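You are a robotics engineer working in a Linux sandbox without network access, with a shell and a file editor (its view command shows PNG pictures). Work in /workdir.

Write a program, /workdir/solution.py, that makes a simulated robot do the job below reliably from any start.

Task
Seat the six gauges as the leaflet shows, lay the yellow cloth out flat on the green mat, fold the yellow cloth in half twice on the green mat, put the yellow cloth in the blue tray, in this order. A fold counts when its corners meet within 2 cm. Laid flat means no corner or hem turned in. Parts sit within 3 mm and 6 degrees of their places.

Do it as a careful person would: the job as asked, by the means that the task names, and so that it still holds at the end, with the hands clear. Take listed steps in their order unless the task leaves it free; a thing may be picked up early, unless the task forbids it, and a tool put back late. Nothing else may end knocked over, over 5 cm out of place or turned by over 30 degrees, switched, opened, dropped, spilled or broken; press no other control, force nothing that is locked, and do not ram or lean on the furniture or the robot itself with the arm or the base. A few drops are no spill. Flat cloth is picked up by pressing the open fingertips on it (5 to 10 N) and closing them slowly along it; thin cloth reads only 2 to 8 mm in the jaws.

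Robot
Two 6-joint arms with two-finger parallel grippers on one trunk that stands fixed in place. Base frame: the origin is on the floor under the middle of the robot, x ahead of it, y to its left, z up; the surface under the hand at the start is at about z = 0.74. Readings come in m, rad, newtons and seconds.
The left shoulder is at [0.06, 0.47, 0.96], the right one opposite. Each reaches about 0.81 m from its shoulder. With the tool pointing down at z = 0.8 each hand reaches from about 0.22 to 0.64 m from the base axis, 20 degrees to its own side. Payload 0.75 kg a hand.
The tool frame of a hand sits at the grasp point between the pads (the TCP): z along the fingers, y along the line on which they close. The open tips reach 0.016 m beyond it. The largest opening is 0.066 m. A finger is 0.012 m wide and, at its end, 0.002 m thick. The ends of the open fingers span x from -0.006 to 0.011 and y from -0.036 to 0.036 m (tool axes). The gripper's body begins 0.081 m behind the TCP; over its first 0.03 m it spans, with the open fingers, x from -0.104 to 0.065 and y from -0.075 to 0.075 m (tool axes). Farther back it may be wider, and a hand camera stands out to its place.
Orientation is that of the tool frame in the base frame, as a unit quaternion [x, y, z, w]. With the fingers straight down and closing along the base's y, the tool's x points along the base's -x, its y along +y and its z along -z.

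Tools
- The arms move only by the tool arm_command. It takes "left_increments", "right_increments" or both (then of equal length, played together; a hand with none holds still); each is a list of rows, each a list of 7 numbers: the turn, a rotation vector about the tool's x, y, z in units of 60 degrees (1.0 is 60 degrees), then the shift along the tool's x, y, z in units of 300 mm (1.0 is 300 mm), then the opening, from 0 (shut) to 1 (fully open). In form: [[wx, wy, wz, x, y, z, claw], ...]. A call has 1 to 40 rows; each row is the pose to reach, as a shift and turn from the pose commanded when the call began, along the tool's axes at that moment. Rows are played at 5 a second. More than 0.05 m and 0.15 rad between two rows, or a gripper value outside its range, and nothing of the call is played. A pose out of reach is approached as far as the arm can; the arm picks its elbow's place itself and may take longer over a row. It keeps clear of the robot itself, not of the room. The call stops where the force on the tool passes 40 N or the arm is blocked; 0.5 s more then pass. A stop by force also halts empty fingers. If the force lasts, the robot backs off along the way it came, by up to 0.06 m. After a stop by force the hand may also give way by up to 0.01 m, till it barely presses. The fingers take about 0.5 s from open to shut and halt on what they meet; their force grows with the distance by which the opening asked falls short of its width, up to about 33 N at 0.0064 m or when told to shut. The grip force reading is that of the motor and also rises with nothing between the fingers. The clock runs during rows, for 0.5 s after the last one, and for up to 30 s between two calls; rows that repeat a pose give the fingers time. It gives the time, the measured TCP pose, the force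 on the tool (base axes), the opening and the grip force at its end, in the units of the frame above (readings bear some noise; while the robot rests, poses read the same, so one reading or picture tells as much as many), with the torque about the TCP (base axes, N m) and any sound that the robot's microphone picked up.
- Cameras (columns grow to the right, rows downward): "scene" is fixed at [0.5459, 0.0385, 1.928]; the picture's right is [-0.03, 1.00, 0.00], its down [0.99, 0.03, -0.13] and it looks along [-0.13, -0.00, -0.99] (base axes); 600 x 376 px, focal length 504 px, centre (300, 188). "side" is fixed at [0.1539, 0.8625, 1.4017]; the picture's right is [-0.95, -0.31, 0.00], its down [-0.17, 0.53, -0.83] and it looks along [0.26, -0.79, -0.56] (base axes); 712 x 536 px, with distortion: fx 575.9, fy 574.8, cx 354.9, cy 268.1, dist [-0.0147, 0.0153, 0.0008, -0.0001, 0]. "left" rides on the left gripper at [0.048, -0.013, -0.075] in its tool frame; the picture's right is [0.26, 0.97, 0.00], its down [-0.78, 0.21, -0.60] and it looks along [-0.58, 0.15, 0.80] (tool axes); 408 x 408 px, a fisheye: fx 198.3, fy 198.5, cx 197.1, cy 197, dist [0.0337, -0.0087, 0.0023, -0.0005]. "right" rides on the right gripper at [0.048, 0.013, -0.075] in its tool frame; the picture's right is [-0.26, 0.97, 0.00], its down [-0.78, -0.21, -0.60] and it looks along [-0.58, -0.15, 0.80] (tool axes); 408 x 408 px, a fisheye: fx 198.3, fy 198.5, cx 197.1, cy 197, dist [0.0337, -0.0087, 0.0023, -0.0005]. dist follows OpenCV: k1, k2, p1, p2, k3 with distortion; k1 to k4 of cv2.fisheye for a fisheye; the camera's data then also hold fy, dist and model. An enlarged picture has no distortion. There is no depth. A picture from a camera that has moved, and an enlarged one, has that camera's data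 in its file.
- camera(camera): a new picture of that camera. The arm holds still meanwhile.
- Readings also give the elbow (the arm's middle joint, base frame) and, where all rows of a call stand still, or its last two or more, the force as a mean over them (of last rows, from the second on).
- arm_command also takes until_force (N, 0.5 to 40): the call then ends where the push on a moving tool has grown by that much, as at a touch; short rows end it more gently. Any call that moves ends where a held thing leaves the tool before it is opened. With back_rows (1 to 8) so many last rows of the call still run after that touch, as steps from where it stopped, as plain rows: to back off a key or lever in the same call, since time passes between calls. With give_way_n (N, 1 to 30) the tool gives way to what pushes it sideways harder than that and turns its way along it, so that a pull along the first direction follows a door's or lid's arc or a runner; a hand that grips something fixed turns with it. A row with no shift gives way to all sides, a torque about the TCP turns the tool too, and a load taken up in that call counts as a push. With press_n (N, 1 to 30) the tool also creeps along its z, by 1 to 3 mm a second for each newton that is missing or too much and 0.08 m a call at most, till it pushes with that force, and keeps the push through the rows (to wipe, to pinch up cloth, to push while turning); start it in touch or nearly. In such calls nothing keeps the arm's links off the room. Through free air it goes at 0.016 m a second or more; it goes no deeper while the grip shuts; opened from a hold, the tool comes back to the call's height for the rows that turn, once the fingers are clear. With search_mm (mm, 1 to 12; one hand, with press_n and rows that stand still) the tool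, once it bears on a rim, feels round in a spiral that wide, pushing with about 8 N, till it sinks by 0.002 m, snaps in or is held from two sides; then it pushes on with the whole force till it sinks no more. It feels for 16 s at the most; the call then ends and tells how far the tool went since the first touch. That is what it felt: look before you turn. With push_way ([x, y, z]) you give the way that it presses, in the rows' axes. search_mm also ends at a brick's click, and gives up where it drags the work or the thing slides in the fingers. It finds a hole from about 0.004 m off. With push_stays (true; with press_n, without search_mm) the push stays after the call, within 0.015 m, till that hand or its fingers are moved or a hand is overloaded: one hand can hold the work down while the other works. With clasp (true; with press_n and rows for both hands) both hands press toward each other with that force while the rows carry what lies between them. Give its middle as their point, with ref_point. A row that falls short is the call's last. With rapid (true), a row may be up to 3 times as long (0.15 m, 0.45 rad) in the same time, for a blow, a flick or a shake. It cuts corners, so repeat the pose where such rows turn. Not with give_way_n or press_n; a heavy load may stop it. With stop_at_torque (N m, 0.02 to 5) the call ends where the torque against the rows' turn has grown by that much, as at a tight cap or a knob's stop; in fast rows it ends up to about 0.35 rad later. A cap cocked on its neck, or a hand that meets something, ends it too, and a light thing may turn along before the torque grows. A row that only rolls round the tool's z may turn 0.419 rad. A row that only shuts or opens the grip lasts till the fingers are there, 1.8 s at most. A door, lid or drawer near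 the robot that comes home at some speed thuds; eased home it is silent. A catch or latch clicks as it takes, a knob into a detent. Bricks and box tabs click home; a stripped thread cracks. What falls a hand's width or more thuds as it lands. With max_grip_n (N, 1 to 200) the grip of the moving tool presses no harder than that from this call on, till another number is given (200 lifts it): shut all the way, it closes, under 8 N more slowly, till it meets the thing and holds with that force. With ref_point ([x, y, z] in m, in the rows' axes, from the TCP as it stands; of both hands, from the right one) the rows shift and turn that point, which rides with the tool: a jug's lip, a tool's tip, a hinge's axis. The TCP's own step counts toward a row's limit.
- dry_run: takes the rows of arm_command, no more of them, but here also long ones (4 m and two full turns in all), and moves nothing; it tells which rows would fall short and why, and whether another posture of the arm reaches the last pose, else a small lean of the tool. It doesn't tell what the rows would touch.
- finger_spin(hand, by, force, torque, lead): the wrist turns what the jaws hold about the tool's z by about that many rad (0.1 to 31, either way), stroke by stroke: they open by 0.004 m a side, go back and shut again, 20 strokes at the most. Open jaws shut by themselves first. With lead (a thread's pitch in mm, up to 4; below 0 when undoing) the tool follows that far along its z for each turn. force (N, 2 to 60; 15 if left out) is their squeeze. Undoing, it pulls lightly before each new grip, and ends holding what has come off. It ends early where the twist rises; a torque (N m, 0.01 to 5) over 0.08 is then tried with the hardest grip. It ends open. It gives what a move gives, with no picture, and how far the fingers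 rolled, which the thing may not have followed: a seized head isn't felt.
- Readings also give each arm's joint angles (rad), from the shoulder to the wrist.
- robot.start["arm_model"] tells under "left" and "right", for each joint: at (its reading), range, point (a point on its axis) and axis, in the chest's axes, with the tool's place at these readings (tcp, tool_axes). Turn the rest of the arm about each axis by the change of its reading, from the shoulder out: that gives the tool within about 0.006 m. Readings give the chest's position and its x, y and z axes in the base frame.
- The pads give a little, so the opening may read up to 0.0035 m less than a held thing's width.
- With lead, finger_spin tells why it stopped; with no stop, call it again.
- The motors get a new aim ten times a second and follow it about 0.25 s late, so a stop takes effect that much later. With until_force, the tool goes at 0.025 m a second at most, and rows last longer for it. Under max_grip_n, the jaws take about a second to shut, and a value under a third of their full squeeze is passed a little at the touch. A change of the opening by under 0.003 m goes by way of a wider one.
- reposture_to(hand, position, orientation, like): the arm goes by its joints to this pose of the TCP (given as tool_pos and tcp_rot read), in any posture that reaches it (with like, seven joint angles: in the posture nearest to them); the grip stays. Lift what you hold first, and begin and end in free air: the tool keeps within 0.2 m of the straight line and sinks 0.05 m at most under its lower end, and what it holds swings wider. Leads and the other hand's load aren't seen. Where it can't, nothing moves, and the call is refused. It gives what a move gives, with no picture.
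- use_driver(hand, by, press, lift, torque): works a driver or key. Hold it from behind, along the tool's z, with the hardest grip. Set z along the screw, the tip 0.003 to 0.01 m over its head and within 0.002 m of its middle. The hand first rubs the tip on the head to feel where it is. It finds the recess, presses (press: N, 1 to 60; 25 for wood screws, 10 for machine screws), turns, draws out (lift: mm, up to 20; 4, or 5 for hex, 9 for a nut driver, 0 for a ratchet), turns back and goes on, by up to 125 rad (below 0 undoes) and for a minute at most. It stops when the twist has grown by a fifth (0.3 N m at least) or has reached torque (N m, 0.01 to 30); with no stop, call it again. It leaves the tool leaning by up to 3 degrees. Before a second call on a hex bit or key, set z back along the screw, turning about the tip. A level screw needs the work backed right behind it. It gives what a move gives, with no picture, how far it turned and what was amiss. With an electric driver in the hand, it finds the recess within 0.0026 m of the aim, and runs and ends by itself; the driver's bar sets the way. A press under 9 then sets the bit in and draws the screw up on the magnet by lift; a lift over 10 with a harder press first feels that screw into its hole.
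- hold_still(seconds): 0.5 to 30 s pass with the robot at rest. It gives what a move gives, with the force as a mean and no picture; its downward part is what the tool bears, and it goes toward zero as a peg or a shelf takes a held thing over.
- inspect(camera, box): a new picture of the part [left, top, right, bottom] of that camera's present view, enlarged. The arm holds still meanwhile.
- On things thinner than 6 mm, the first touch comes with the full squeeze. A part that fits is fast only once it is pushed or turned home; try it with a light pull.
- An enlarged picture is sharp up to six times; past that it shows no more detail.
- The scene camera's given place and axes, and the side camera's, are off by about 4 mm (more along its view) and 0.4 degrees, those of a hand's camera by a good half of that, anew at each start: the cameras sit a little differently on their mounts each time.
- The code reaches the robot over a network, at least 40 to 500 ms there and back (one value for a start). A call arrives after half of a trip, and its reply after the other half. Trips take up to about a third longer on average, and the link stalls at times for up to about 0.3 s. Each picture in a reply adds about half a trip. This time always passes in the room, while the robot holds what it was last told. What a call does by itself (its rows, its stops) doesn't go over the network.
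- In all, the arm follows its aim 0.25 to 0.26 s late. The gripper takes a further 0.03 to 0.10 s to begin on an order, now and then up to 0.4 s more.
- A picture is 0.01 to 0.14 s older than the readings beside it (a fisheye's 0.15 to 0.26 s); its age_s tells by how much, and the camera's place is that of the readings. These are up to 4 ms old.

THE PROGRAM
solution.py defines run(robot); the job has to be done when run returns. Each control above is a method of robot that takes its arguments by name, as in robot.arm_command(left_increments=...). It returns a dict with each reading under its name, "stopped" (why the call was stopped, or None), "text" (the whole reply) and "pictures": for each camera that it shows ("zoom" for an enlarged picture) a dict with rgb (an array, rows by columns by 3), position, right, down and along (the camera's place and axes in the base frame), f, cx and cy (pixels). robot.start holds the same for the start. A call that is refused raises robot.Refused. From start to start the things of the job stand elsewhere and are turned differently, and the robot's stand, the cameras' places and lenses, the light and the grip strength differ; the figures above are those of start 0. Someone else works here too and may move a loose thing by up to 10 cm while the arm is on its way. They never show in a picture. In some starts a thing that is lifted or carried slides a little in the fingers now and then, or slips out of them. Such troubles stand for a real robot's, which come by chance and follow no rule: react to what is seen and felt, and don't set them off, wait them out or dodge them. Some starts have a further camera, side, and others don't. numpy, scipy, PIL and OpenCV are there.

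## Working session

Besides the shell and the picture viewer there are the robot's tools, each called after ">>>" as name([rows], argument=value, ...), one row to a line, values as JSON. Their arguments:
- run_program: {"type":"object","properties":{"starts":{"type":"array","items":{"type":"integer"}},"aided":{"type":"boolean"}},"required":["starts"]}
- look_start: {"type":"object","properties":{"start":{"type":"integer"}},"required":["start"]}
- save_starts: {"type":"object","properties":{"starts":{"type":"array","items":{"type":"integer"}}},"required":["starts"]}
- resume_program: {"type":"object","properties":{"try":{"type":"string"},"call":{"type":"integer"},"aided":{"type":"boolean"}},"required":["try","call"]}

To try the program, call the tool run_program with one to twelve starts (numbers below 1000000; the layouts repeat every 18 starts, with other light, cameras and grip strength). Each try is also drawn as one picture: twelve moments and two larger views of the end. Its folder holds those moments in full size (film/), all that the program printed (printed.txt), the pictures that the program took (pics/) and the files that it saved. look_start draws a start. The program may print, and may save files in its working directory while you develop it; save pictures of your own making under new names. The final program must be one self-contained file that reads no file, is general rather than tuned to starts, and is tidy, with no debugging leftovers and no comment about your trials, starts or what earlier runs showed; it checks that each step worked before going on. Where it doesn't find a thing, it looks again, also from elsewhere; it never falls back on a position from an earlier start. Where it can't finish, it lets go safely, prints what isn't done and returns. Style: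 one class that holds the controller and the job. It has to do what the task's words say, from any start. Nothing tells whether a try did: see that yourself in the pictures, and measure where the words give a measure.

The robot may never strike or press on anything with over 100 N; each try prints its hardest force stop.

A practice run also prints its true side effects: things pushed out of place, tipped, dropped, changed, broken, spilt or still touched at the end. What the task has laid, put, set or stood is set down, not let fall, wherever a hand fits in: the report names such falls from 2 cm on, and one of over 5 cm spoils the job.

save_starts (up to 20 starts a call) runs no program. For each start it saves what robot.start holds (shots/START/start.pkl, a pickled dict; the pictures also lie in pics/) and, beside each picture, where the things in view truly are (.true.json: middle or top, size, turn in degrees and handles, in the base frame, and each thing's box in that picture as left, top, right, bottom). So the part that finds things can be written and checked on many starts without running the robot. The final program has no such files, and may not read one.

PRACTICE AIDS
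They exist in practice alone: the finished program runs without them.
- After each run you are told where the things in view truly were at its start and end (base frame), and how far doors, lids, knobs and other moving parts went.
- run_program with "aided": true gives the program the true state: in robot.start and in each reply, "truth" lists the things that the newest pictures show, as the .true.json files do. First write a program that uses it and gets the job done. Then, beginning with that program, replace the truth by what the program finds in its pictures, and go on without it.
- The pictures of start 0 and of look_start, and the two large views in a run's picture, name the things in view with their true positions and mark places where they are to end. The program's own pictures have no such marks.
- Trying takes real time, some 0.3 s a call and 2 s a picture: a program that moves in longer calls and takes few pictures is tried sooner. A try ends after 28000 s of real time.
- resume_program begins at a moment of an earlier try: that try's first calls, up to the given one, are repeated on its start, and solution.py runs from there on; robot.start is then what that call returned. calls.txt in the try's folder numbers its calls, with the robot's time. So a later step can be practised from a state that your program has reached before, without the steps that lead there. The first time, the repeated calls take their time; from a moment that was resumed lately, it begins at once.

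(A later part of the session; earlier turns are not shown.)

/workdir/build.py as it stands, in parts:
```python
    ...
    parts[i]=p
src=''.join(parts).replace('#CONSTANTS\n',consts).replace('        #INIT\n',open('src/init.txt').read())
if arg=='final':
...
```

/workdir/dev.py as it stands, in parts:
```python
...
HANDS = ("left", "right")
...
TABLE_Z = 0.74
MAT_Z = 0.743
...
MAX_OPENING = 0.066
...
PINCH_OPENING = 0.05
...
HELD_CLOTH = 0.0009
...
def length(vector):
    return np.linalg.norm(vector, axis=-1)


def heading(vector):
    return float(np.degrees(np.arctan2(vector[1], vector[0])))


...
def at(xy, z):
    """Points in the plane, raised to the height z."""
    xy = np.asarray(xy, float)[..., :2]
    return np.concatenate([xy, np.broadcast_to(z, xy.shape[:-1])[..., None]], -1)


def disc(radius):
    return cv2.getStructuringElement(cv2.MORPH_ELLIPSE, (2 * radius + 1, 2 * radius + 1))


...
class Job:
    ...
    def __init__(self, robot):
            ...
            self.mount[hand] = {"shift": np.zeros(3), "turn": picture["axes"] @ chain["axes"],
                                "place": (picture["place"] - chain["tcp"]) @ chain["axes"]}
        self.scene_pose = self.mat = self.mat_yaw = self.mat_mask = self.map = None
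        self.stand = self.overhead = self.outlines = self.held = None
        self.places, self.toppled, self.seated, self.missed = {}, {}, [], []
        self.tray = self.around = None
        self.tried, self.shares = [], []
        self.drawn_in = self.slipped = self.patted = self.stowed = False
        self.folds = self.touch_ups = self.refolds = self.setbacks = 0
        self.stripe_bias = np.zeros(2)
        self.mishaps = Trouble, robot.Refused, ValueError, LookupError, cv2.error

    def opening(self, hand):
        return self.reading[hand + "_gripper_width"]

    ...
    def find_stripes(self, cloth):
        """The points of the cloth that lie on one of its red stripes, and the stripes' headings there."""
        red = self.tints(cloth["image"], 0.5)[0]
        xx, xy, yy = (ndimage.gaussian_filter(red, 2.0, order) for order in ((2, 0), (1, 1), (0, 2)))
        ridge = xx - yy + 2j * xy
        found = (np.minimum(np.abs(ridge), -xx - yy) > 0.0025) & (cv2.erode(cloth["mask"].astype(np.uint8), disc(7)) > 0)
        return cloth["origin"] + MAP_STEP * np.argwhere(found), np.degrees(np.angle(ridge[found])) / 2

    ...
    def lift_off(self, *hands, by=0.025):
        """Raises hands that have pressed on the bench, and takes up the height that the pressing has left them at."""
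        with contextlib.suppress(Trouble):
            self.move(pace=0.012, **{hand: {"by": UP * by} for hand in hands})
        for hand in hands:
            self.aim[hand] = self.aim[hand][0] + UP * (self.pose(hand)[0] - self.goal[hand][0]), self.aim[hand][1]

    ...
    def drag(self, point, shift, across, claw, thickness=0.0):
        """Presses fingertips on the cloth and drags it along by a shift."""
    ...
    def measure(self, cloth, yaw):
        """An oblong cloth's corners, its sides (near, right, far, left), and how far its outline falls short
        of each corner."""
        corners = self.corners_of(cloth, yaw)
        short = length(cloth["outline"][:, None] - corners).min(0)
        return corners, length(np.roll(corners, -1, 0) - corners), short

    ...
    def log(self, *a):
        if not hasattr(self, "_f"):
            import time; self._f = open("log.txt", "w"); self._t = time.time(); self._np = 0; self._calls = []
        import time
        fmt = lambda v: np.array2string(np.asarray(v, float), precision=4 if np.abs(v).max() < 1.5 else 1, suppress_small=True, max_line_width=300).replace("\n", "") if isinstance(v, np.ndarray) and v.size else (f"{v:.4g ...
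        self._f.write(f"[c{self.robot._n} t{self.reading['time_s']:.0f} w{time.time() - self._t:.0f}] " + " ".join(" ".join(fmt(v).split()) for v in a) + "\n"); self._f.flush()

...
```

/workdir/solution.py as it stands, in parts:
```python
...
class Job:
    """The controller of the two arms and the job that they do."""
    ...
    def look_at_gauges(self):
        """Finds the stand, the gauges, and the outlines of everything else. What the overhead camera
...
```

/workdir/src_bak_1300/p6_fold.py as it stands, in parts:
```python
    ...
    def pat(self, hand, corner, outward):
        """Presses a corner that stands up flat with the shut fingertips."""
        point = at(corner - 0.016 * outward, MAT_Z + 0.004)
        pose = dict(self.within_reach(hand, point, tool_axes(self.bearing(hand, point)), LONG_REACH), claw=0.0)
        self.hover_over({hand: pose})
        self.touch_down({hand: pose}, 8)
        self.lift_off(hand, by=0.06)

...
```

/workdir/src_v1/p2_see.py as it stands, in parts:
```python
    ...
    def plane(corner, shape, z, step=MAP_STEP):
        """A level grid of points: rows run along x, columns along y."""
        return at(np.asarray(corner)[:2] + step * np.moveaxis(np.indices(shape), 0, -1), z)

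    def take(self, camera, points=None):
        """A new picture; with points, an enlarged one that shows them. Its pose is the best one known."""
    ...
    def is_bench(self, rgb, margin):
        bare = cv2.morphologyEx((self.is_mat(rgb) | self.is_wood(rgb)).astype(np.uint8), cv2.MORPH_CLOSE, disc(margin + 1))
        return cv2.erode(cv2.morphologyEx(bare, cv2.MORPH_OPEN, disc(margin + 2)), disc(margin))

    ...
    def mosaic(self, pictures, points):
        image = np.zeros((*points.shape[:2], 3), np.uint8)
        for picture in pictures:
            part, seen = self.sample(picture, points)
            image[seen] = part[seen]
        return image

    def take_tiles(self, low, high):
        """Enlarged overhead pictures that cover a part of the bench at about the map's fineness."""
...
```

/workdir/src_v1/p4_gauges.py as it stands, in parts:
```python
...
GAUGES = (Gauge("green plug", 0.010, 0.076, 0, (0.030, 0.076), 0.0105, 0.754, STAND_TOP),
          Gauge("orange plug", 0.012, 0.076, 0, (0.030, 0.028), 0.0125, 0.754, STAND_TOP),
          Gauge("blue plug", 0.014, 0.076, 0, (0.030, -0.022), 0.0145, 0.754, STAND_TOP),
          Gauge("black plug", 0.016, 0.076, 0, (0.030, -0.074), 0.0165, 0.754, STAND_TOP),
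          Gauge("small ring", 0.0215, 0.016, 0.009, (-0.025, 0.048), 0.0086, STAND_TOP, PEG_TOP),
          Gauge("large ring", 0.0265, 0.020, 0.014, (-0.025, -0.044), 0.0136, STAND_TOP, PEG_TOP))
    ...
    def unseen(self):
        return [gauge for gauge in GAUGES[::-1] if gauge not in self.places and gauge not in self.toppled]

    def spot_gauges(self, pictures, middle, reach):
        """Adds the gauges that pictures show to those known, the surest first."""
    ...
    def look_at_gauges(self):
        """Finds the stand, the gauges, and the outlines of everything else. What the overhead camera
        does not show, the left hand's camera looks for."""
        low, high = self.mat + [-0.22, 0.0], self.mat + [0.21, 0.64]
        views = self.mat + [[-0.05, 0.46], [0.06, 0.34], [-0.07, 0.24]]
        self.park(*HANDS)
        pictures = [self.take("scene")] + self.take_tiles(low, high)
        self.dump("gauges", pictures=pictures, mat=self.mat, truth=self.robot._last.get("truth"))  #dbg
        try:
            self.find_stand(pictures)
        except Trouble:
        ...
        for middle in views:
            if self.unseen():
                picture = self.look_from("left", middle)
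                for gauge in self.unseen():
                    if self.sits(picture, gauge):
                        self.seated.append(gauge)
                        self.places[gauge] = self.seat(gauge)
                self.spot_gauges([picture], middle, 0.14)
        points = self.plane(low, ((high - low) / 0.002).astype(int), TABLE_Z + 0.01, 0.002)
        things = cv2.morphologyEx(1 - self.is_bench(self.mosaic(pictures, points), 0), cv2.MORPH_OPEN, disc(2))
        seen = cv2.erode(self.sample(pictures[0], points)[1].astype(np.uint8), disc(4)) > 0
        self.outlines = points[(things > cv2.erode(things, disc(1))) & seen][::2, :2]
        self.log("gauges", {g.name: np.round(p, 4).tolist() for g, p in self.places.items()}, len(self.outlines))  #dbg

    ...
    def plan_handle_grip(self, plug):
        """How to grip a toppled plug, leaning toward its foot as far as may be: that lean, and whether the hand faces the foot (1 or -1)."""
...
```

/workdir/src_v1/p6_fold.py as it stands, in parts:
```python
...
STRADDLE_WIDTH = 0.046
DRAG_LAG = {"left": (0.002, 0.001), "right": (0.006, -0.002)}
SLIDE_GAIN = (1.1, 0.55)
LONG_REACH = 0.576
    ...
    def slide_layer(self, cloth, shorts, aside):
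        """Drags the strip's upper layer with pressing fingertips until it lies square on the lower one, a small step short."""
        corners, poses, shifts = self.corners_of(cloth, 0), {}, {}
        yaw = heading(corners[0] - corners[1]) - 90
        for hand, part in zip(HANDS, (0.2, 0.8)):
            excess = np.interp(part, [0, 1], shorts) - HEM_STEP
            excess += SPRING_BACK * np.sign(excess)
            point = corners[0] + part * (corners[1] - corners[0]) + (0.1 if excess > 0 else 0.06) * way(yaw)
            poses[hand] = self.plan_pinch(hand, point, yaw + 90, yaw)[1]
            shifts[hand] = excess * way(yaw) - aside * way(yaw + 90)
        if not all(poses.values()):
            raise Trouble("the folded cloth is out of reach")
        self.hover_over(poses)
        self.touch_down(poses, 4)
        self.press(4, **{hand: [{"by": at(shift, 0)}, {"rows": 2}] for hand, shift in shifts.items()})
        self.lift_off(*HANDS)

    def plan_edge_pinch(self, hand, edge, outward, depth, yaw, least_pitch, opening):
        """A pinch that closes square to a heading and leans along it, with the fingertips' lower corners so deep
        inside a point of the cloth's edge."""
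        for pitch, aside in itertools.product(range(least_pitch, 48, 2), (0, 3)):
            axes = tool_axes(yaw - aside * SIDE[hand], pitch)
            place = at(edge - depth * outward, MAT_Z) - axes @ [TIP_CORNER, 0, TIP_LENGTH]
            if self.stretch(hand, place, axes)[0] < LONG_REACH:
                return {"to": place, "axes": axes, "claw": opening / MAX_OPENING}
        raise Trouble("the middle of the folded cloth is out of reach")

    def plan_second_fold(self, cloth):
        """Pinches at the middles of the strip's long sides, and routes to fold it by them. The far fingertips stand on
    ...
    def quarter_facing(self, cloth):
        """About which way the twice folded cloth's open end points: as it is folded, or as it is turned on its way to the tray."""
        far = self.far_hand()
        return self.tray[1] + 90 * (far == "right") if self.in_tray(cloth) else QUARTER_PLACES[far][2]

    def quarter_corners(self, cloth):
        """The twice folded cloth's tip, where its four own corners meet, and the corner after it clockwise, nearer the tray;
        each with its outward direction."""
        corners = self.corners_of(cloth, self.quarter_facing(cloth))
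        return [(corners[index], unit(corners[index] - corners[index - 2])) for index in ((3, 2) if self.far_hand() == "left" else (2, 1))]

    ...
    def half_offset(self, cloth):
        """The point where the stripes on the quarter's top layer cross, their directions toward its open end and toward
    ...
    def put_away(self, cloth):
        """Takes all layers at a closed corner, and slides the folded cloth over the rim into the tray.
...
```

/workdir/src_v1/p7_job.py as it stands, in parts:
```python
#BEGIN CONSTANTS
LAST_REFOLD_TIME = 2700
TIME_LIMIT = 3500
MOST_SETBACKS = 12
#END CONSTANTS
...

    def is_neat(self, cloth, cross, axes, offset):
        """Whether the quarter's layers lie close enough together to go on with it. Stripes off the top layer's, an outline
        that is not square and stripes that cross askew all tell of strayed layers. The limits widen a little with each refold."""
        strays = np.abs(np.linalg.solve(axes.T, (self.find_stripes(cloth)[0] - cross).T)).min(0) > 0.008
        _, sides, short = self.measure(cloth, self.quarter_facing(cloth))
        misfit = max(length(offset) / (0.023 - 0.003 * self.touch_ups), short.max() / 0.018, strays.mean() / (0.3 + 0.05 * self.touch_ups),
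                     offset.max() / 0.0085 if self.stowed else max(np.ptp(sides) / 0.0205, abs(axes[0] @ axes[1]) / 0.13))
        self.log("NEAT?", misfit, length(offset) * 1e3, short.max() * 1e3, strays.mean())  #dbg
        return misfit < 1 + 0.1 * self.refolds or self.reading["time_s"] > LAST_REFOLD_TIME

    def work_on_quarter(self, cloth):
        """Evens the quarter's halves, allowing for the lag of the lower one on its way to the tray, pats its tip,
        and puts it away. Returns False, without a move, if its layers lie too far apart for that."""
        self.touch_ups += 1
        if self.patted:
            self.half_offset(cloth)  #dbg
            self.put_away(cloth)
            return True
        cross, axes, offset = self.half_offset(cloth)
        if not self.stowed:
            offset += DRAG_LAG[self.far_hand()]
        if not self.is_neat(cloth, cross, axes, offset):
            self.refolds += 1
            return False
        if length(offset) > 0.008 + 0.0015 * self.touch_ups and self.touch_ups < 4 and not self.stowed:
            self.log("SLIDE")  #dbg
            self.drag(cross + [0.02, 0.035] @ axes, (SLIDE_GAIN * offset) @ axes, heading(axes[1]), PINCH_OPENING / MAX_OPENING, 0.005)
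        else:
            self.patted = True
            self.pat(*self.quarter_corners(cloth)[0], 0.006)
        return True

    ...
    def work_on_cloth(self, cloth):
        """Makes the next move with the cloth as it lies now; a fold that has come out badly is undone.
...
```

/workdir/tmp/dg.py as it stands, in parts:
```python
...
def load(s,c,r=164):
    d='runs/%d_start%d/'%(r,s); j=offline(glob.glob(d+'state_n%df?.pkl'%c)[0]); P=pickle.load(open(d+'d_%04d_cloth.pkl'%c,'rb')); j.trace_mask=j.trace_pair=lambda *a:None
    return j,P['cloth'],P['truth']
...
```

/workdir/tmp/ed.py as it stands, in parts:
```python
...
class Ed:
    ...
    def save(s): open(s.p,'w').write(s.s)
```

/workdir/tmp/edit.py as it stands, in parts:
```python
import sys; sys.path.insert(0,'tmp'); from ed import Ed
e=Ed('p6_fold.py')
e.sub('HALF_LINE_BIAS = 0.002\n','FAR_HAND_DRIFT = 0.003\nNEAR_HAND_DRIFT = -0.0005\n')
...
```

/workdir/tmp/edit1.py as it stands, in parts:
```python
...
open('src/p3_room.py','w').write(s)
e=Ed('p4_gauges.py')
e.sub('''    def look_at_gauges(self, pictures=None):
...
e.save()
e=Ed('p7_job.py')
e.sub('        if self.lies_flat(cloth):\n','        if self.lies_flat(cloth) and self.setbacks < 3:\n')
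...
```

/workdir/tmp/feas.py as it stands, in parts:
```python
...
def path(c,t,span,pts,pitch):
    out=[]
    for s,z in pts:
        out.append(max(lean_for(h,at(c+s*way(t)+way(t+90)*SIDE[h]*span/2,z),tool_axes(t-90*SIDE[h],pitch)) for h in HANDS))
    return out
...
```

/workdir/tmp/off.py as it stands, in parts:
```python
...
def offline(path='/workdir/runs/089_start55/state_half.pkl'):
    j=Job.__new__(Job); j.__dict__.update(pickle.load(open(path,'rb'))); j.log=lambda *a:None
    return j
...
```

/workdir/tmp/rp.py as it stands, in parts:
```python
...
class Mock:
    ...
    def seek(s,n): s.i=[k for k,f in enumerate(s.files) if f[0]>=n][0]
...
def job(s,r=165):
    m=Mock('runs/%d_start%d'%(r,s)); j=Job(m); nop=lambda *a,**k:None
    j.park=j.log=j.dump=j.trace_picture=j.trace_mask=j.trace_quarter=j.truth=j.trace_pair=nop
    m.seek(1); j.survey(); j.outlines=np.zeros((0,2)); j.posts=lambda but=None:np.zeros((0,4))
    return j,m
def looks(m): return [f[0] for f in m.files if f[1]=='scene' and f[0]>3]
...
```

View /workdir/tmp/sheet.png

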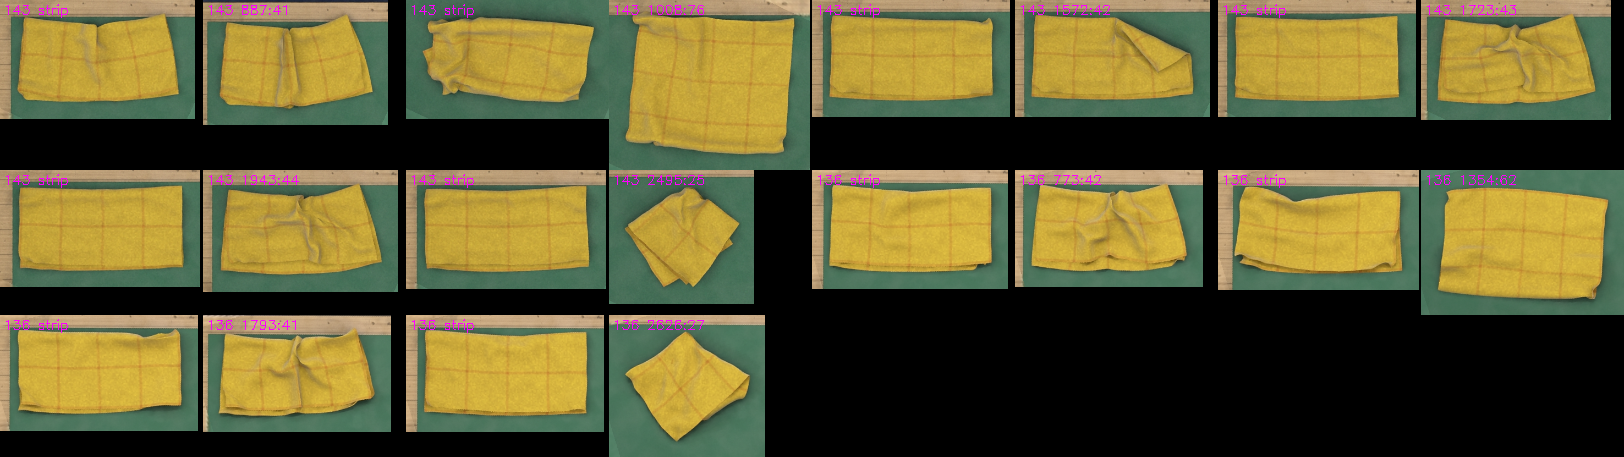

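```bash
cd /workdir; python3 - <<'E'
import sys; sys.path.insert(0,'tmp'); from ed import Ed
e=Ed('p7_job.py')
e.sub("LAST_REFOLD_TIME = 2700\nTIME_LIMIT = 3500\n","TIME_LIMIT = 2600\nHEM_LEAD = 0.0045\n")
e.rep('is_neat','''
    def is_neat(self, cloth, cross, axes, offset):
        """Whether the quarter's layers lie close enough together to go on with it. Stripes off the top layer's, an outline
        that is not square and a lower hem that sticks out all tell of strayed layers. The limits widen as time runs short."""
        haste = (self.reading["time_s"] / TIME_LIMIT) ** 3
        strays = np.abs(np.linalg.solve(axes.T, (self.find_stripes(cloth)[0] - cross).T)).min(0) > 0.008
        _, sides, short = self.measure(cloth, self.quarter_facing(cloth))
        misfits = [length(offset) / (0.022 - 0.002 * self.touch_ups), strays.mean() / (0.3 + 0.05 * self.touch_ups)]
        if self.stowed:
            misfits += [offset.max() / 0.0085, short.max() / 0.018]
        else:
            misfits += [offset[1] / (HEM_LEAD + 0.012 * haste), short.max() / 0.0135, np.ptp(sides) / 0.0195, abs(axes[0] @ axes[1]) / 0.13]
        self.log("NEAT?", np.array(misfits))  #dbg
        return max(misfits) < 1 + haste or haste > 0.55
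''')
e.rep('work_on_quarter','''
    def work_on_quarter(self, cloth):
        """Evens the quarter's halves, allowing for the lag of the lower one on its way to the tray, pats its tip,
        and puts it away. Returns False, without a move, if its layers lie too far apart for that."""
        self.touch_ups += 1
        if self.patted:
            self.half_offset(cloth)  #dbg
            self.put_away(cloth)
            return True
        cross, axes, offset = self.half_offset(cloth)
        if not self.is_neat(cloth, cross, axes, offset):
            return False
        shift = offset + DRAG_LAG
        if (offset[1] > HEM_LEAD or length(shift) > 0.011) and self.touch_ups < 4 and not self.stowed:
            self.log("SLIDE")  #dbg
            self.drag(cross + [0.02, 0.035] @ axes, shift @ axes, heading(axes[1]), PINCH_OPENING / MAX_OPENING, 0.005)
        else:
            self.patted = True
            self.pat(*self.quarter_corners(cloth)[0], 0.006)
        return True
''')
e.save()
e=Ed('p6_fold.py')
e.sub('DRAG_LAG = {"left": (0.002, 0.001), "right": (0.006, -0.002)}\nSLIDE_GAIN = (1.1, 0.55)','DRAG_LAG = (0.005, 0.002)')
e.sub('''            place = at(edge - depth * outward, MAT_Z)''','''            place = at(edge - (depth + min(0.005, 0.002 * self.empty_pinches[hand])) * outward, MAT_Z)''')
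e.sub('''inside a point of the cloth's edge."""''','''inside a point of the cloth's edge; deeper if that hand has pinched in vain before."""''')
e.sub('''        self.lift_off(*HANDS)
        self.log("PINCH", *[f"{self.opening(h) * 1e3:.1f}"''','''        self.lift_off(*HANDS)
        for hand in HANDS:
            self.empty_pinches[hand] += self.opening(hand) < HELD_CLOTH
        self.log("PINCH", *[f"{self.opening(h) * 1e3:.1f}"''')
e.save()
s=open('src/init.txt').read().replace("self.touch_ups = self.refolds = self.setbacks = 0\n","self.touch_ups = self.setbacks = 0\n        self.empty_pinches = dict.fromkeys(HANDS, 0)\n"); open('src/init.txt','w').write(s)
e=Ed('p4_gauges.py')
e.sub('''does not show, the left hand's camera looks for."""''','''does not show, the left hand's camera looks for, and then the overhead camera again, now that the hand is elsewhere."""''')
e.sub('''        points = self.plane(low, ((high - low) / 0.002).astype(int), TABLE_Z + 0.01, 0.002)
        things = cv2.morphologyEx(1 - self.is_bench(self.mosaic(pictures, points), 0), cv2.MORPH_OPEN, disc(2))
''','''        looks, nearer = [pictures], low - [0.04, 0]
        if self.unseen():
            looks.append([self.take("scene")] + self.take_tiles(nearer, high))
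            self.spot_gauges(looks[1], (nearer + high) / 2, (high - nearer) / 2)
        points = self.plane(low, ((high - low) / 0.002).astype(int), TABLE_Z + 0.01, 0.002)
        bench = np.max([self.is_bench(self.mosaic(look, points), 0) for look in looks], 0)
        things = cv2.morphologyEx(1 - bench, cv2.MORPH_OPEN, disc(2))
''')
e.save()
E
python3 build.py; grep -n "def is_bench" -A8 src/p2_see.py; cat tmp/tl4.py | head -30; for r in 157 162 163 164; do for d in runs/${r}_start*; do s=${d##*start}; grep -E "GAP |PINCH [0-9]" $d/log.txt | grep -v TRUEGAP | sed 's/.*\] //' | tr '\n' ' ' | sed "s/^/$s L$((s%18)) /"; echo; done; done | grep -E " L(4|10|17|3|7|13|8) " | cut -c1-200
python3 - <<'E'
import sys; sys.path.insert(0,'/workdir/tmp')
from off import *
j=offline(glob.glob('/workdir/runs/164_start126/state_n*f2.pkl')[0]); j.outlines=np.array([[0.6,0.6]]); j.places={}; pl=GAUGES[0]
j.toppled={pl:(np.array([0.245,0.373,0.75]),26)}
try: print(j.plan_handle_grip(pl))
except Exception as e: print(e)
E
```

```text
105:    def is_bench(self, rgb, margin):
106-        bare = cv2.morphologyEx((self.is_mat(rgb) | self.is_wood(rgb)).astype(np.uint8), cv2.MORPH_CLOSE, disc(margin + 1))
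107-        return cv2.erode(cv2.morphologyEx(bare, cv2.MORPH_OPEN, disc(margin + 2)), disc(margin))
108-
109-    def balance(self, camera):
110-        """Sets a camera's colour gains so that the mat has its known colour."""
111-        self.gain.pop(camera, None)
112-        picture = self.take(camera)
113-        mat = cv2.erode(largest_blob(self.is_mat(picture["rgb"])).astype(np.uint8), disc(3)) > 0
import sys,re; sys.path.insert(0,'tmp')
from off import *
rows=[];EX=[];OUT=[]
for d in sorted(glob.glob('runs/'+sys.argv[1]+'_*')):
    L=open(d+'/log.txt').read().split('\n')
    C=[]
    with open(d+'/calls.pkl','rb') as f:
        while True:
            try: C.append(pickle.load(f))
            except EOFError: break
    # map log lines to call records
    recs={}; n=0
    for i,l in enumerate(L):
        if '  mv ' in l or '] mv ' in l:
            k=len(re.findall(r' [lr]:\[',l)); recs[i]={c['h']:c for c in C[n:n+k]}; n+=k
    cn=lambda l:int(re.match(r'\[c(\d+)',l).group(1))
    for i,l in enumerate(L):
        if not re.search(r'PINCH \d',l): continue
        p=max(k for k in recs if k<i and 'press_n' in L[k]); pre=max(k for k in recs if k<p)
        S_=sorted(glob.glob(d+'/state_n*f?.pkl'),key=lambda s:int(re.search(r'_n(\d+)f',s).group(1)))
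        num=lambda s:int(re.search(r'_n(\d+)f',s).group(1))
        after=[s for s in S_ if num(s)>cn(l)]
        if not after: continue
        j=offline(after[0]); far=j.far_hand(); near=HANDS[far=='left']
        def tilt(k,h):
            A=j.true_forward(h,recs[k][h]['q'])[1]; y=A[:,1]*np.sign(A[1,1])*SIDE[far]   # toward far side = lower half
            return np.degrees(np.arcsin(y[2]))
        K={m.group(1):np.array([eval(x) for x in re.findall(r'\[.*?\]',m.group(2))],float) for x_ in L[i:i+9] for m in [re.search(r'\] K (\w+) \S+ (.*)',x_)] if m}
        dz=np.nan
        if 'hanging' in K and 'pinched' in K:
89 L17 GAP 0.05967 44 16 PINCH 2.1 1.6 
93 L3 GAP 0.06704 44 14 PINCH 8.7 2.3 
94 L4 GAP 0.04974 44 18 GAP 0.0498 44 18 PINCH 1.9 2.4 
100 L10 GAP 0.05152 44 18 PINCH 2.4 0.4 GAP 0.05885 44 16 PINCH 2.4 0.8 GAP 0.05826 44 16 PINCH 2.0 0.0 
103 L13 GAP 0.06554 44 14 PINCH 2.2 2.6 GAP 0.06369 44 14 PINCH 1.9 1.9 
107 L17 GAP 0.05423 44 16 PINCH 2.2 1.6 
97 L7 GAP 0.06396 44 14 PINCH 2.0 8.7 GAP 0.06527 44 14 PINCH 3.5 2.0 GAP 0.06584 44 14 PINCH 1.7 0.6 
98 L8 GAP 0.0658 44 14 PINCH 2.4 2.0 
111 L3 GAP 0.06473 44 14 PINCH 0.0 1.6 
112 L4 GAP 0.05426 44 16 GAP 0.05427 44 16 PINCH 0.0 2.2 GAP 0.06489 44 14 PINCH 2.2 0.0 
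115 L7 GAP 0.06286 44 14 PINCH 2.2 2.2 
116 L8 GAP 0.0646 44 14 PINCH 2.0 0.8 
118 L10 GAP 0.05917 44 16 PINCH 0.0 2.1 
121 L13 GAP 0.06573 44 14 PINCH 1.8 2.5 
125 L17 GAP 0.05829 44 16 PINCH 2.0 2.4 
129 L3 GAP 0.06496 44 14 PINCH 2.2 2.5 GAP 0.06615 44 14 PINCH 0.0 2.5 
130 L4 GAP 0.05739 44 16 PINCH 2.9 2.0 
(-12, 1)
```

```bash
cd /workdir; sed -i 's/TIME_LIMIT = 2600/TIME_LIMIT = 2450/' src/p7_job.py; sed -i 's/0.002 \* self.empty_pinches/0.0025 * self.empty_pinches/' src/p6_fold.py; python3 build.py; cat > tmp/chk.py <<'E'
import sys; sys.path.insert(0,'/workdir/tmp')
from rp import *
for s in [134,137,140,141,136,143,133,142,138,139,135]:
    d,L=pickle.load(open('tmp/rp_%d.pkl'%s,'rb')); j=Job(Mock('runs/165_start%d'%s)); j.__dict__.update(d); j.log=j.trace_quarter=lambda *a:None
    k=max(i for i,(n,c) in enumerate(L) if c['area']/.09>.4); acts=[]
    j.drag=lambda *a:acts.append('slide'); j.pat=lambda *a:acts.append('pat'); j.put_away=lambda *a:acts.append('put')
    j.plan_second_fold(L[k][1]); j.empty_pinches['right']+=np.bool_(True); j.plan_second_fold(L[k][1])
    j.reading=dict(j.reading,time_s=650); j.folds=2; j.work_on_open_cloth=lambda c:acts.append('REFOLD')
    for n,c in L[k+1:]:
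        if j.work_on_cloth(c): acts.append('done'); break
        if 'REFOLD' in acts: break
    print(s,acts)
j,m=job(132); del j.posts; m.seek(365); cnt=[0]
j.robot._last={}; 
def lf(hand,middle,z=0.92):
    m.seek(365); return j.take('scene')
def lf2(*a):
    p=lf(*a); m.seek(365); return p
j.look_from=lf2; j.look_at_gauges(); print(j.places.keys().__len__(),j.toppled,j.outlines.shape)
E
python3 tmp/chk.py; python3 build.py final; python3 -m py_compile solution.py; grep -n -E "refolds|LAST_REFOLD|SLIDE_GAIN|dbg" solution.py; awk 'length>150' solution.py; cp solution.py final_v2.py
```

```text
134 ['pat', 'put', 'pat', 'done']
137 ['pat', 'put', 'pat', 'done']
Fold 2 is untidy; opening the cloth again.
140 ['REFOLD']
141 ['pat', 'put', 'pat', 'done']
136 ['pat', 'put', 'pat', 'done']
143 ['pat', 'put', 'pat', 'done']
Fold 2 is untidy; opening the cloth again.
133 ['REFOLD']
Fold 2 is untidy; opening the cloth again.
142 ['REFOLD']
Fold 2 is untidy; opening the cloth again.
138 ['REFOLD']
Fold 2 is untidy; opening the cloth again.
139 ['REFOLD']
Fold 2 is untidy; opening the cloth again.
135 ['REFOLD']
5 {} (451, 2)
```

>>> run_program(starts=[144,145,146,147,148,149,150,151,152,153])

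```text
start 144: the program ran to its end; ended at 2428 s after 1287 calls; force stops 1, the hardest at 40 N; side effects: none; picture: runs/166_start144/film.png
truly, at the start (base frame, m): green plug gauge middle [0.396, 0.455, 0.778], turned 117.0 degrees; orange plug gauge middle [0.449, 0.182, 0.778], turned -88.0 degrees; blue plug gauge middle [0.429, 0.287, 0.778], turned 132.0 degrees; black plug gauge middle [0.367, 0.279, 0.778], turned -102.0 degrees; small ring gauge middle [0.382, 0.208, 0.748], turned -111.0 degrees; large ring gauge middle [0.416, 0.368, 0.75], turned -20.0 degrees; yellow cloth middle [0.371, -0.418, 0.763], its own corners [[0.286, -0.414, 0.754], [0.326, -0.487, 0.742], [0.335, -0.472, 0.775], [0.435, -0.321, 0.741]], 20% lying open; green mat top [0.461, -0.03, 0.743], turned 90.0 degrees; cloth tray top [0.586, -0.365, 0.744], turned -90.0 degrees; gauge stand middle [0.536, 0.305, 0.762], turned -90.0 degrees
truly, at the end (base frame, m): green plug gauge middle [0.565, 0.38, 0.792], turned 109.0 degrees; orange plug gauge middle [0.566, 0.332, 0.792], turned -65.0 degrees; blue plug gauge middle [0.567, 0.282, 0.792], turned 149.0 degrees; black plug gauge middle [0.568, 0.23, 0.792], turned -73.0 degrees; small ring gauge middle [0.51, 0.351, 0.778], turned -128.0 degrees; large ring gauge middle [0.512, 0.259, 0.78], turned -30.0 degrees; yellow cloth middle [0.589, -0.36, 0.75], its own corners [[0.671, -0.319, 0.748], [0.667, -0.317, 0.746], [0.659, -0.287, 0.753], [0.655, -0.283, 0.745]], 27% lying open; green mat top [0.461, -0.03, 0.743], turned 90.0 degrees; cloth tray top [0.586, -0.365, 0.744], turned -90.0 degrees
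Trying again: the small ring gauge is no longer where it stood
Trying again: the small ring gauge has turned in the fingers
Fold 2 is untidy; opening the cloth again.
Fold 2 is untidy; opening the cloth again.
Trying again: the left hand does not hold the cloth
Fold 2 is untidy; opening the cloth again.
Trying again: stopped in row 10 (right hand): the held thing left the tool; the commanded pose is now the measured one
Fold 2 is untidy; opening the cloth again.
Trying again: the yellow cloth is out of reach
All done.

start 145: the program ran to its end; ended at 1062 s after 602 calls; force stops 1, the hardest at 40 N; side effects: none; picture: runs/166_start145/film.png
truly, at the start (base frame, m): green plug gauge middle [0.341, 0.231, 0.778], turned -74.0 degrees; orange plug gauge middle [0.33, 0.326, 0.778], turned -102.0 degrees; blue plug gauge middle [0.43, 0.564, 0.778], turned 67.0 degrees; black plug gauge middle [0.47, 0.445, 0.778], turned -1.0 degrees; small ring gauge middle [0.372, 0.417, 0.748], turned -155.0 degrees; large ring gauge middle [0.526, 0.507, 0.75], turned 5.0 degrees; yellow cloth middle [0.414, -0.378, 0.759], its own corners [[0.354, -0.329, 0.765], [0.393, -0.428, 0.742], [0.354, -0.422, 0.741], [0.449, -0.274, 0.741]], 19% lying open; green mat top [0.511, 0.02, 0.743], turned 90.0 degrees; cloth tray top [0.636, -0.315, 0.744], turned -90.0 degrees; gauge stand middle [0.586, 0.355, 0.762], turned -90.0 degrees
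truly, at the end (base frame, m): green plug gauge middle [0.617, 0.431, 0.792], turned 4.0 degrees; orange plug gauge middle [0.617, 0.383, 0.792], turned -21.0 degrees; blue plug gauge middle [0.617, 0.333, 0.792], turned 80.0 degrees; black plug gauge middle [0.618, 0.281, 0.792], turned 34.0 degrees; small ring gauge middle [0.562, 0.402, 0.778], turned -152.0 degrees; large ring gauge middle [0.563, 0.311, 0.78], turned -16.0 degrees; yellow cloth middle [0.639, -0.307, 0.749], its own corners [[0.714, -0.242, 0.745], [0.682, -0.249, 0.747], [0.72, -0.249, 0.754], [0.715, -0.246, 0.745]], 25% lying open; green mat top [0.511, 0.02, 0.743], turned 90.0 degrees; cloth tray top [0.636, -0.315, 0.744], turned -90.0 degrees
Fold 2 is untidy; opening the cloth again.
All done.

start 146: the program ran to its end; ended at 2471 s after 1340 calls; force stops 2, the hardest at 40 N; side effects: none; picture: runs/166_start146/film.png
truly, at the start (base frame, m): green plug gauge middle [0.304, 0.08, 0.778], turned -22.0 degrees; orange plug gauge middle [0.355, 0.314, 0.778], turned -51.0 degrees; blue plug gauge middle [0.424, 0.256, 0.778], turned -6.0 degrees; black plug gauge middle [0.32, 0.217, 0.778], turned -40.0 degrees; small ring gauge middle [0.415, 0.347, 0.748], turned -18.0 degrees; large ring gauge middle [0.379, 0.111, 0.75], turned 79.0 degrees; yellow cloth middle [0.389, -0.525, 0.76], its own corners [[0.323, -0.467, 0.767], [0.364, -0.608, 0.742], [0.347, -0.574, 0.783], [0.394, -0.398, 0.741]], 23% lying open; green mat top [0.461, -0.13, 0.743], turned 90.0 degrees; cloth tray top [0.586, -0.465, 0.744], turned -90.0 degrees; blue tray middle [0.586, -0.465, 0.755], turned -90.0 degrees; gauge stand middle [0.536, 0.205, 0.762], turned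 -90.0 degrees
truly, at the end (base frame, m): green plug gauge middle [0.569, 0.28, 0.792], turned 15.0 degrees; orange plug gauge middle [0.569, 0.232, 0.792], turned 12.0 degrees; blue plug gauge middle [0.569, 0.182, 0.792], turned 14.0 degrees; black plug gauge middle [0.568, 0.13, 0.792], turned 40.0 degrees; small ring gauge middle [0.514, 0.252, 0.778], turned -44.0 degrees; large ring gauge middle [0.514, 0.16, 0.78], turned 103.0 degrees; yellow cloth middle [0.466, -0.142, 0.747], its own corners [[0.32, -0.016, 0.746], [0.524, -0.013, 0.745], [0.519, -0.269, 0.755], [0.385, -0.266, 0.756]], 74% lying open; green mat top [0.461, -0.13, 0.743], turned 90.0 degrees; cloth tray top [0.586, -0.465, 0.744], turned -90.0 degrees
Trying again: stopped in row 6 (left hand): the held thing left the tool; the commanded pose is now the measured one
Trying again: a pose is out of reach
Trying again: a pose is out of reach
Fold 2 is untidy; opening the cloth again.
Trying again: a pose is out of reach
Trying again: the middle of the folded cloth is out of reach
Trying again: the middle of the folded cloth is out of reach
Trying again: the middle of the folded cloth is out of reach
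Trying again: the middle of the folded cloth is out of reach
Fold 1 is untidy; opening the cloth again.
Trying again: the middle of the folded cloth is out of reach
Trying again: the middle of the folded cloth is out of reach
Trying again: the middle of the folded cloth is out of reach
Trying again: the middle of the folded cloth is out of reach
Trying again: the middle of the folded cloth is out of reach
Fold 1 is untidy; opening the cloth again.
Trying again: a pose is out of reach
Trying again: the middle of the folded cloth is out of reach
Trying again: the middle of the folded cloth is out of reach
Trying again: the middle of the folded cloth is out of reach
Fold 1 is untidy; opening the cloth again.
Trying again: a pose is out of reach
Trying again: the middle of the folded cloth is out of reach
Trying again: the middle of the folded cloth is out of reach
Trying again: the middle of the folded cloth is out of reach
Trying again: the middle of the folded cloth is out of reach
Fold 1 is untidy; opening the cloth again.
Trying again: a pose is out of reach
Giving up: the yellow cloth is not folded and in the tray
Not done: lay the yellow cloth flat, fold it twice and put it in the blue tray

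start 147: the program ran to its end; ended at 807 s after 474 calls; force stops 1, the hardest at 40 N; side effects: none; picture: runs/166_start147/film.png
truly, at the start (base frame, m): green plug gauge middle [0.359, 0.158, 0.778], turned 139.0 degrees; orange plug gauge middle [0.404, 0.239, 0.778], turned 56.0 degrees; blue plug gauge middle [0.359, 0.373, 0.778], turned 77.0 degrees; black plug gauge middle [0.493, 0.293, 0.778], turned -75.0 degrees; small ring gauge middle [0.341, 0.297, 0.748], turned 77.0 degrees; large ring gauge middle [0.483, 0.192, 0.75], turned -92.0 degrees; yellow cloth middle [0.414, -0.431, 0.757], its own corners [[0.323, -0.428, 0.741], [0.391, -0.515, 0.742], [0.428, -0.516, 0.77], [0.453, -0.298, 0.742]], 28% lying open; green mat top [0.511, -0.08, 0.743], turned 90.0 degrees; cloth tray top [0.636, -0.415, 0.744], turned -90.0 degrees; gauge stand middle [0.586, 0.255, 0.762], turned -90.0 degrees
truly, at the end (base frame, m): green plug gauge middle [0.616, 0.329, 0.792], turned -149.0 degrees; orange plug gauge middle [0.617, 0.281, 0.792], turned 30.0 degrees; blue plug gauge middle [0.617, 0.231, 0.792], turned 141.0 degrees; black plug gauge middle [0.618, 0.18, 0.792], turned -8.0 degrees; small ring gauge middle [0.561, 0.301, 0.778], turned 94.0 degrees; large ring gauge middle [0.562, 0.208, 0.78], turned -86.0 degrees; yellow cloth middle [0.643, -0.423, 0.749], its own corners [[0.715, -0.353, 0.751], [0.715, -0.352, 0.748], [0.707, -0.359, 0.746], [0.707, -0.362, 0.745]], 26% lying open; green mat top [0.511, -0.08, 0.743], turned 90.0 degrees; cloth tray top [0.636, -0.415, 0.744], turned -90.0 degrees
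Trying again: the right hand does not hold the cloth
All done.

start 148: the program ran to its end; ended at 719 s after 395 calls; force stops 1, the hardest at 40 N; side effects: none; picture: runs/166_start148/film.png
truly, at the start (base frame, m): green plug gauge middle [0.548, 0.408, 0.778], turned 90.0 degrees; orange plug gauge middle [0.392, 0.222, 0.778], turned 108.0 degrees; blue plug gauge middle [0.465, 0.452, 0.778], turned -143.0 degrees; black plug gauge middle [0.409, 0.29, 0.778], turned 135.0 degrees; small ring gauge middle [0.524, 0.318, 0.748], turned 100.0 degrees; large ring gauge middle [0.52, 0.236, 0.75], turned 157.0 degrees; yellow cloth middle [0.467, -0.405, 0.766], its own corners [[0.39, -0.392, 0.777], [0.471, -0.473, 0.742], [0.438, -0.471, 0.764], [0.486, -0.292, 0.741]], 19% lying open; green mat top [0.561, -0.03, 0.743], turned 90.0 degrees; cloth tray top [0.686, -0.365, 0.744], turned -90.0 degrees; gauge stand middle [0.636, 0.305, 0.762], turned -90.0 degrees
truly, at the end (base frame, m): green plug gauge middle [0.669, 0.38, 0.792], turned 128.0 degrees; orange plug gauge middle [0.669, 0.331, 0.792], turned -157.0 degrees; blue plug gauge middle [0.67, 0.281, 0.792], turned -87.0 degrees; black plug gauge middle [0.67, 0.23, 0.792], turned -158.0 degrees; small ring gauge middle [0.614, 0.351, 0.778], turned 113.0 degrees; large ring gauge middle [0.615, 0.259, 0.78], turned 163.0 degrees; yellow cloth middle [0.684, -0.361, 0.749], its own corners [[0.764, -0.296, 0.758], [0.76, -0.301, 0.755], [0.752, -0.295, 0.747], [0.75, -0.304, 0.745]], 27% lying open; green mat top [0.561, -0.03, 0.743], turned 90.0 degrees; cloth tray top [0.683, -0.368, 0.744], turned -91.0 degrees
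Trying again: the left wrist would have to flip
Trying again: a pose is out of reach
Trying again: the small ring gauge has turned in the fingers
Trying again: a pose is out of reach
Trying again: the yellow cloth is out of reach
All done.

start 149: the program ran to its end; ended at 2463 s after 1235 calls; force stops 1, the hardest at 40 N; side effects: none; picture: runs/166_start149/film.png
truly, at the start (base frame, m): green plug gauge middle [0.396, 0.424, 0.778], turned -175.0 degrees; orange plug gauge middle [0.29, 0.345, 0.778], turned 66.0 degrees; blue plug gauge middle [0.466, 0.57, 0.778], turned 43.0 degrees; black plug gauge middle [0.312, 0.459, 0.778], turned 74.0 degrees; small ring gauge middle [0.324, 0.541, 0.748], turned 170.0 degrees; large ring gauge middle [0.391, 0.348, 0.75], turned -123.0 degrees; yellow cloth middle [0.32, -0.278, 0.762], its own corners [[0.28, -0.208, 0.763], [0.29, -0.348, 0.742], [0.268, -0.312, 0.785], [0.363, -0.171, 0.741]], 21% lying open; green mat top [0.461, 0.07, 0.743], turned 90.0 degrees; cloth tray top [0.586, -0.265, 0.744], turned -90.0 degrees; gauge stand middle [0.536, 0.405, 0.762], turned -90.0 degrees; blue tray middle [0.586, -0.265, 0.755], turned -90.0 degrees; knurled spindle nut middle [0.506, 0.64, 0.749], turned -90.0 degrees
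truly, at the end (base frame, m): green plug gauge middle [0.567, 0.481, 0.792], turned -167.0 degrees; orange plug gauge middle [0.568, 0.433, 0.792], turned -171.0 degrees; blue plug gauge middle [0.568, 0.383, 0.792], turned 19.0 degrees; black plug gauge middle [0.568, 0.331, 0.792], turned -178.0 degrees; small ring gauge middle [0.513, 0.453, 0.778], turned -76.0 degrees; large ring gauge middle [0.513, 0.361, 0.78], turned -114.0 degrees; yellow cloth middle [0.544, 0.077, 0.749], its own corners [[0.576, -0.067, 0.748], [0.407, -0.043, 0.756], [0.444, 0.239, 0.748], [0.591, 0.2, 0.77]], 69% lying open; green mat top [0.461, 0.07, 0.743], turned 90.0 degrees; cloth tray top [0.586, -0.265, 0.744], turned -90.0 degrees
Fold 2 is untidy; opening the cloth again.
Trying again: stopped in row 3 (right hand): the held thing left the tool; the commanded pose is now the measured one
Fold 2 is untidy; opening the cloth again.
Fold 2 is untidy; opening the cloth again.
Trying again: stopped in row 2 (right hand): the held thing left the tool; the commanded pose is now the measured one
Trying again: stopped in row 13 (left hand): the held thing left the tool; the commanded pose is now the measured one
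Fold 1 is untidy; opening the cloth again.
Giving up: the yellow cloth is not folded and in the tray
Not done: lay the yellow cloth flat, fold it twice and put it in the blue tray

start 150: the program ran to its end; ended at 2469 s after 1350 calls; force stops 3, the hardest at 40 N; side effects: none; picture: runs/166_start150/film.png
truly, at the start (base frame, m): green plug gauge middle [0.294, 0.396, 0.778], turned 69.0 degrees; orange plug gauge middle [0.315, 0.206, 0.778], turned -22.0 degrees; blue plug gauge middle [0.388, 0.422, 0.778], turned 13.0 degrees; black plug gauge middle [0.303, 0.262, 0.778], turned -62.0 degrees; small ring gauge middle [0.421, 0.352, 0.748], turned 102.0 degrees; large ring gauge middle [0.43, 0.277, 0.75], turned -69.0 degrees; yellow cloth middle [0.384, -0.366, 0.762], its own corners [[0.311, -0.377, 0.755], [0.346, -0.46, 0.742], [0.34, -0.42, 0.781], [0.427, -0.267, 0.741]], 21% lying open; green mat top [0.461, -0.03, 0.743], turned 90.0 degrees; cloth tray top [0.586, -0.365, 0.744], turned -90.0 degrees; gauge stand middle [0.536, 0.305, 0.762], turned -90.0 degrees
truly, at the end (base frame, m): green plug gauge middle [0.568, 0.381, 0.792], turned -164.0 degrees; orange plug gauge middle [0.568, 0.333, 0.792], turned 12.0 degrees; blue plug gauge middle [0.568, 0.283, 0.792], turned 4.0 degrees; black plug gauge middle [0.569, 0.231, 0.792], turned -17.0 degrees; small ring gauge middle [0.513, 0.353, 0.778], turned 116.0 degrees; large ring gauge middle [0.513, 0.26, 0.78], turned -57.0 degrees; yellow cloth middle [0.369, -0.064, 0.757], its own corners [[0.368, 0.073, 0.744], [0.419, -0.139, 0.746], [0.465, -0.053, 0.759], [0.379, 0.029, 0.755]], 34% lying open; green mat top [0.461, -0.03, 0.743], turned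 90.0 degrees; cloth tray top [0.586, -0.365, 0.744], turned -90.0 degrees
Trying again: stopped in row 8 (left hand): the held thing left the tool; the commanded pose is now the measured one
Trying again: the black plug gauge is no longer where it stood
Trying again: the black plug gauge is no longer where it stood
Fold 2 is untidy; opening the cloth again.
Trying again: the yellow cloth is out of reach
Fold 2 is untidy; opening the cloth again.
Trying again: a pose is out of reach
Trying again: stopped in row 2 (right hand): the held thing left the tool; the commanded pose is now the measured one
Trying again: a pose is out of reach
Trying again: a pose is out of reach
Trying again: a pose is out of reach
Trying again: a pose is out of reach
Trying again: a pose is out of reach
Fold 2 is untidy; opening the cloth again.
Trying again: stopped in row 4 (left hand): the force on the tool passed its limit at 40 N (the readings are from after the stop) (hand on the other arm); the commanded pose is now the measured one
Giving up: the yellow cloth is not folded and in the tray
Not done: lay the yellow cloth flat, fold it twice and put it in the blue tray

start 151: the program ran to its end; ended at 1634 s after 797 calls; force stops 1, the hardest at 40 N; side effects: gauge cloth on the floor; picture: runs/166_start151/film.png
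truly, at the start (base frame, m): green plug gauge middle [0.484, 0.467, 0.778], turned 177.0 degrees; orange plug gauge middle [0.368, 0.253, 0.778], turned -34.0 degrees; blue plug gauge middle [0.543, 0.393, 0.778], turned 83.0 degrees; black plug gauge middle [0.434, 0.273, 0.778], turned -10.0 degrees; small ring gauge middle [0.456, 0.35, 0.748], turned 23.0 degrees; large ring gauge middle [0.429, 0.206, 0.75], turned -86.0 degrees; yellow cloth middle [0.392, -0.421, 0.762], its own corners [[0.32, -0.421, 0.77], [0.367, -0.497, 0.742], [0.356, -0.473, 0.777], [0.415, -0.316, 0.741]], 20% lying open; green mat top [0.511, -0.08, 0.743], turned 90.0 degrees; cloth tray top [0.636, -0.415, 0.744], turned -90.0 degrees; gauge stand middle [0.586, 0.255, 0.762], turned -90.0 degrees
truly, at the end (base frame, m): green plug gauge middle [0.619, 0.331, 0.792], turned -157.0 degrees; orange plug gauge middle [0.618, 0.282, 0.792], turned 33.0 degrees; blue plug gauge middle [0.618, 0.232, 0.792], turned 129.0 degrees; black plug gauge middle [0.617, 0.18, 0.792], turned 61.0 degrees; small ring gauge middle [0.564, 0.303, 0.778], turned 32.0 degrees; large ring gauge middle [0.563, 0.211, 0.78], turned -65.0 degrees; yellow cloth middle [0.217, -0.169, 0.023], its own corners [[0.127, -0.289, 0.009], [0.168, -0.053, 0.047], [0.263, -0.085, 0.016], [0.328, -0.157, 0.001]], 41% lying open; green mat top [0.511, -0.08, 0.743], turned 90.0 degrees; cloth tray top [0.636, -0.415, 0.744], turned -90.0 degrees
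Fold 2 is untidy; opening the cloth again.
Trying again: the right hand does not hold the cloth
Fold 1 is untidy; opening the cloth again.
Trying again: stopped in row 3 (left hand): the held thing left the tool; the commanded pose is now the measured one
Trying again: the yellow cloth is not in view
Trying again: the yellow cloth is not in view
Trying again: the yellow cloth is not in view
Trying again: the yellow cloth is not in view
Trying again: the yellow cloth is not in view
Trying again: the yellow cloth is not in view
Trying again: the yellow cloth is not in view
Trying again: the yellow cloth is not in view
Trying again: the yellow cloth is not in view
Trying again: the yellow cloth is not in view
Trying again: the yellow cloth is not in view
Trying again: the yellow cloth is not in view
Trying again: the yellow cloth is not in view
Giving up: the yellow cloth is not folded and in the tray
Not done: lay the yellow cloth flat, fold it twice and put it in the blue tray

start 152: the program ran to its end; ended at 1003 s after 558 calls; force stops 1, the hardest at 40 N; side effects: none; picture: runs/166_start152/film.png
truly, at the start (base frame, m): green plug gauge middle [0.49, 0.268, 0.778], turned -117.0 degrees; orange plug gauge middle [0.485, 0.221, 0.778], turned 19.0 degrees; blue plug gauge middle [0.331, 0.305, 0.778], turned -124.0 degrees; black plug gauge middle [0.34, 0.245, 0.778], turned -2.0 degrees; small ring gauge middle [0.446, 0.375, 0.748], turned 133.0 degrees; large ring gauge middle [0.476, 0.478, 0.75], turned 43.0 degrees; yellow cloth middle [0.382, -0.397, 0.761], its own corners [[0.317, -0.393, 0.763], [0.343, -0.469, 0.742], [0.319, -0.442, 0.769], [0.428, -0.301, 0.741]], 20% lying open; green mat top [0.511, -0.03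, 0.743], turned 90.0 degrees; cloth tray top [0.636, -0.365, 0.744], turned -90.0 degrees; gauge stand middle [0.586, 0.305, 0.762], turned -90.0 degrees
truly, at the end (base frame, m): green plug gauge middle [0.618, 0.381, 0.792], turned -101.0 degrees; orange plug gauge middle [0.618, 0.332, 0.792], turned 35.0 degrees; blue plug gauge middle [0.618, 0.283, 0.792], turned -41.0 degrees; black plug gauge middle [0.619, 0.231, 0.792], turned 76.0 degrees; small ring gauge middle [0.563, 0.352, 0.778], turned 134.0 degrees; large ring gauge middle [0.563, 0.26, 0.78], turned 17.0 degrees; yellow cloth middle [0.64, -0.362, 0.75], its own corners [[0.705, -0.291, 0.757], [0.716, -0.299, 0.745], [0.705, -0.3, 0.745], [0.701, -0.295, 0.765]], 25% lying open; green mat top [0.511, -0.03, 0.743], turned 90.0 degrees; cloth tray top [0.636, -0.365, 0.744], turned -90.0 degrees
Fold 2 is untidy; opening the cloth again.
All done.

start 153: the program ran to its end; ended at 983 s after 528 calls; force stops 1, the hardest at 40 N; side effects: none; picture: runs/166_start153/film.png
truly, at the start (base frame, m): green plug gauge middle [0.307, 0.278, 0.778], turned 156.0 degrees; orange plug gauge middle [0.371, 0.409, 0.778], turned 45.0 degrees; blue plug gauge middle [0.406, 0.279, 0.778], turned -116.0 degrees; black plug gauge middle [0.29, 0.517, 0.778], turned -46.0 degrees; small ring gauge middle [0.443, 0.486, 0.748], turned 22.0 degrees; large ring gauge middle [0.301, 0.215, 0.75], turned 109.0 degrees; yellow cloth middle [0.4, -0.42, 0.763], its own corners [[0.308, -0.442, 0.751], [0.355, -0.51, 0.742], [0.355, -0.478, 0.781], [0.47, -0.29, 0.743]], 25% lying open; green mat top [0.461, -0.03, 0.743], turned 90.0 degrees; cloth tray top [0.586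, -0.365, 0.744], turned -90.0 degrees
truly, at the end (base frame, m): green plug gauge middle [0.566, 0.381, 0.792], turned -177.0 degrees; orange plug gauge middle [0.566, 0.333, 0.792], turned 42.0 degrees; blue plug gauge middle [0.567, 0.283, 0.792], turned -97.0 degrees; black plug gauge middle [0.567, 0.231, 0.792], turned 57.0 degrees; small ring gauge middle [0.511, 0.353, 0.778], turned 8.0 degrees; large ring gauge middle [0.512, 0.261, 0.78], turned 131.0 degrees; yellow cloth middle [0.591, -0.363, 0.748], its own corners [[0.66, -0.29, 0.756], [0.653, -0.297, 0.745], [0.655, -0.289, 0.747], [0.659, -0.291, 0.753]], 26% lying open; green mat top [0.461, -0.03, 0.743], turned 90.0 degrees; cloth tray top [0.586, -0.365, 0.744], turned -90.0 degrees
Trying again: the right hand does not hold the cloth
Fold 1 is untidy; opening the cloth again.
All done.
```

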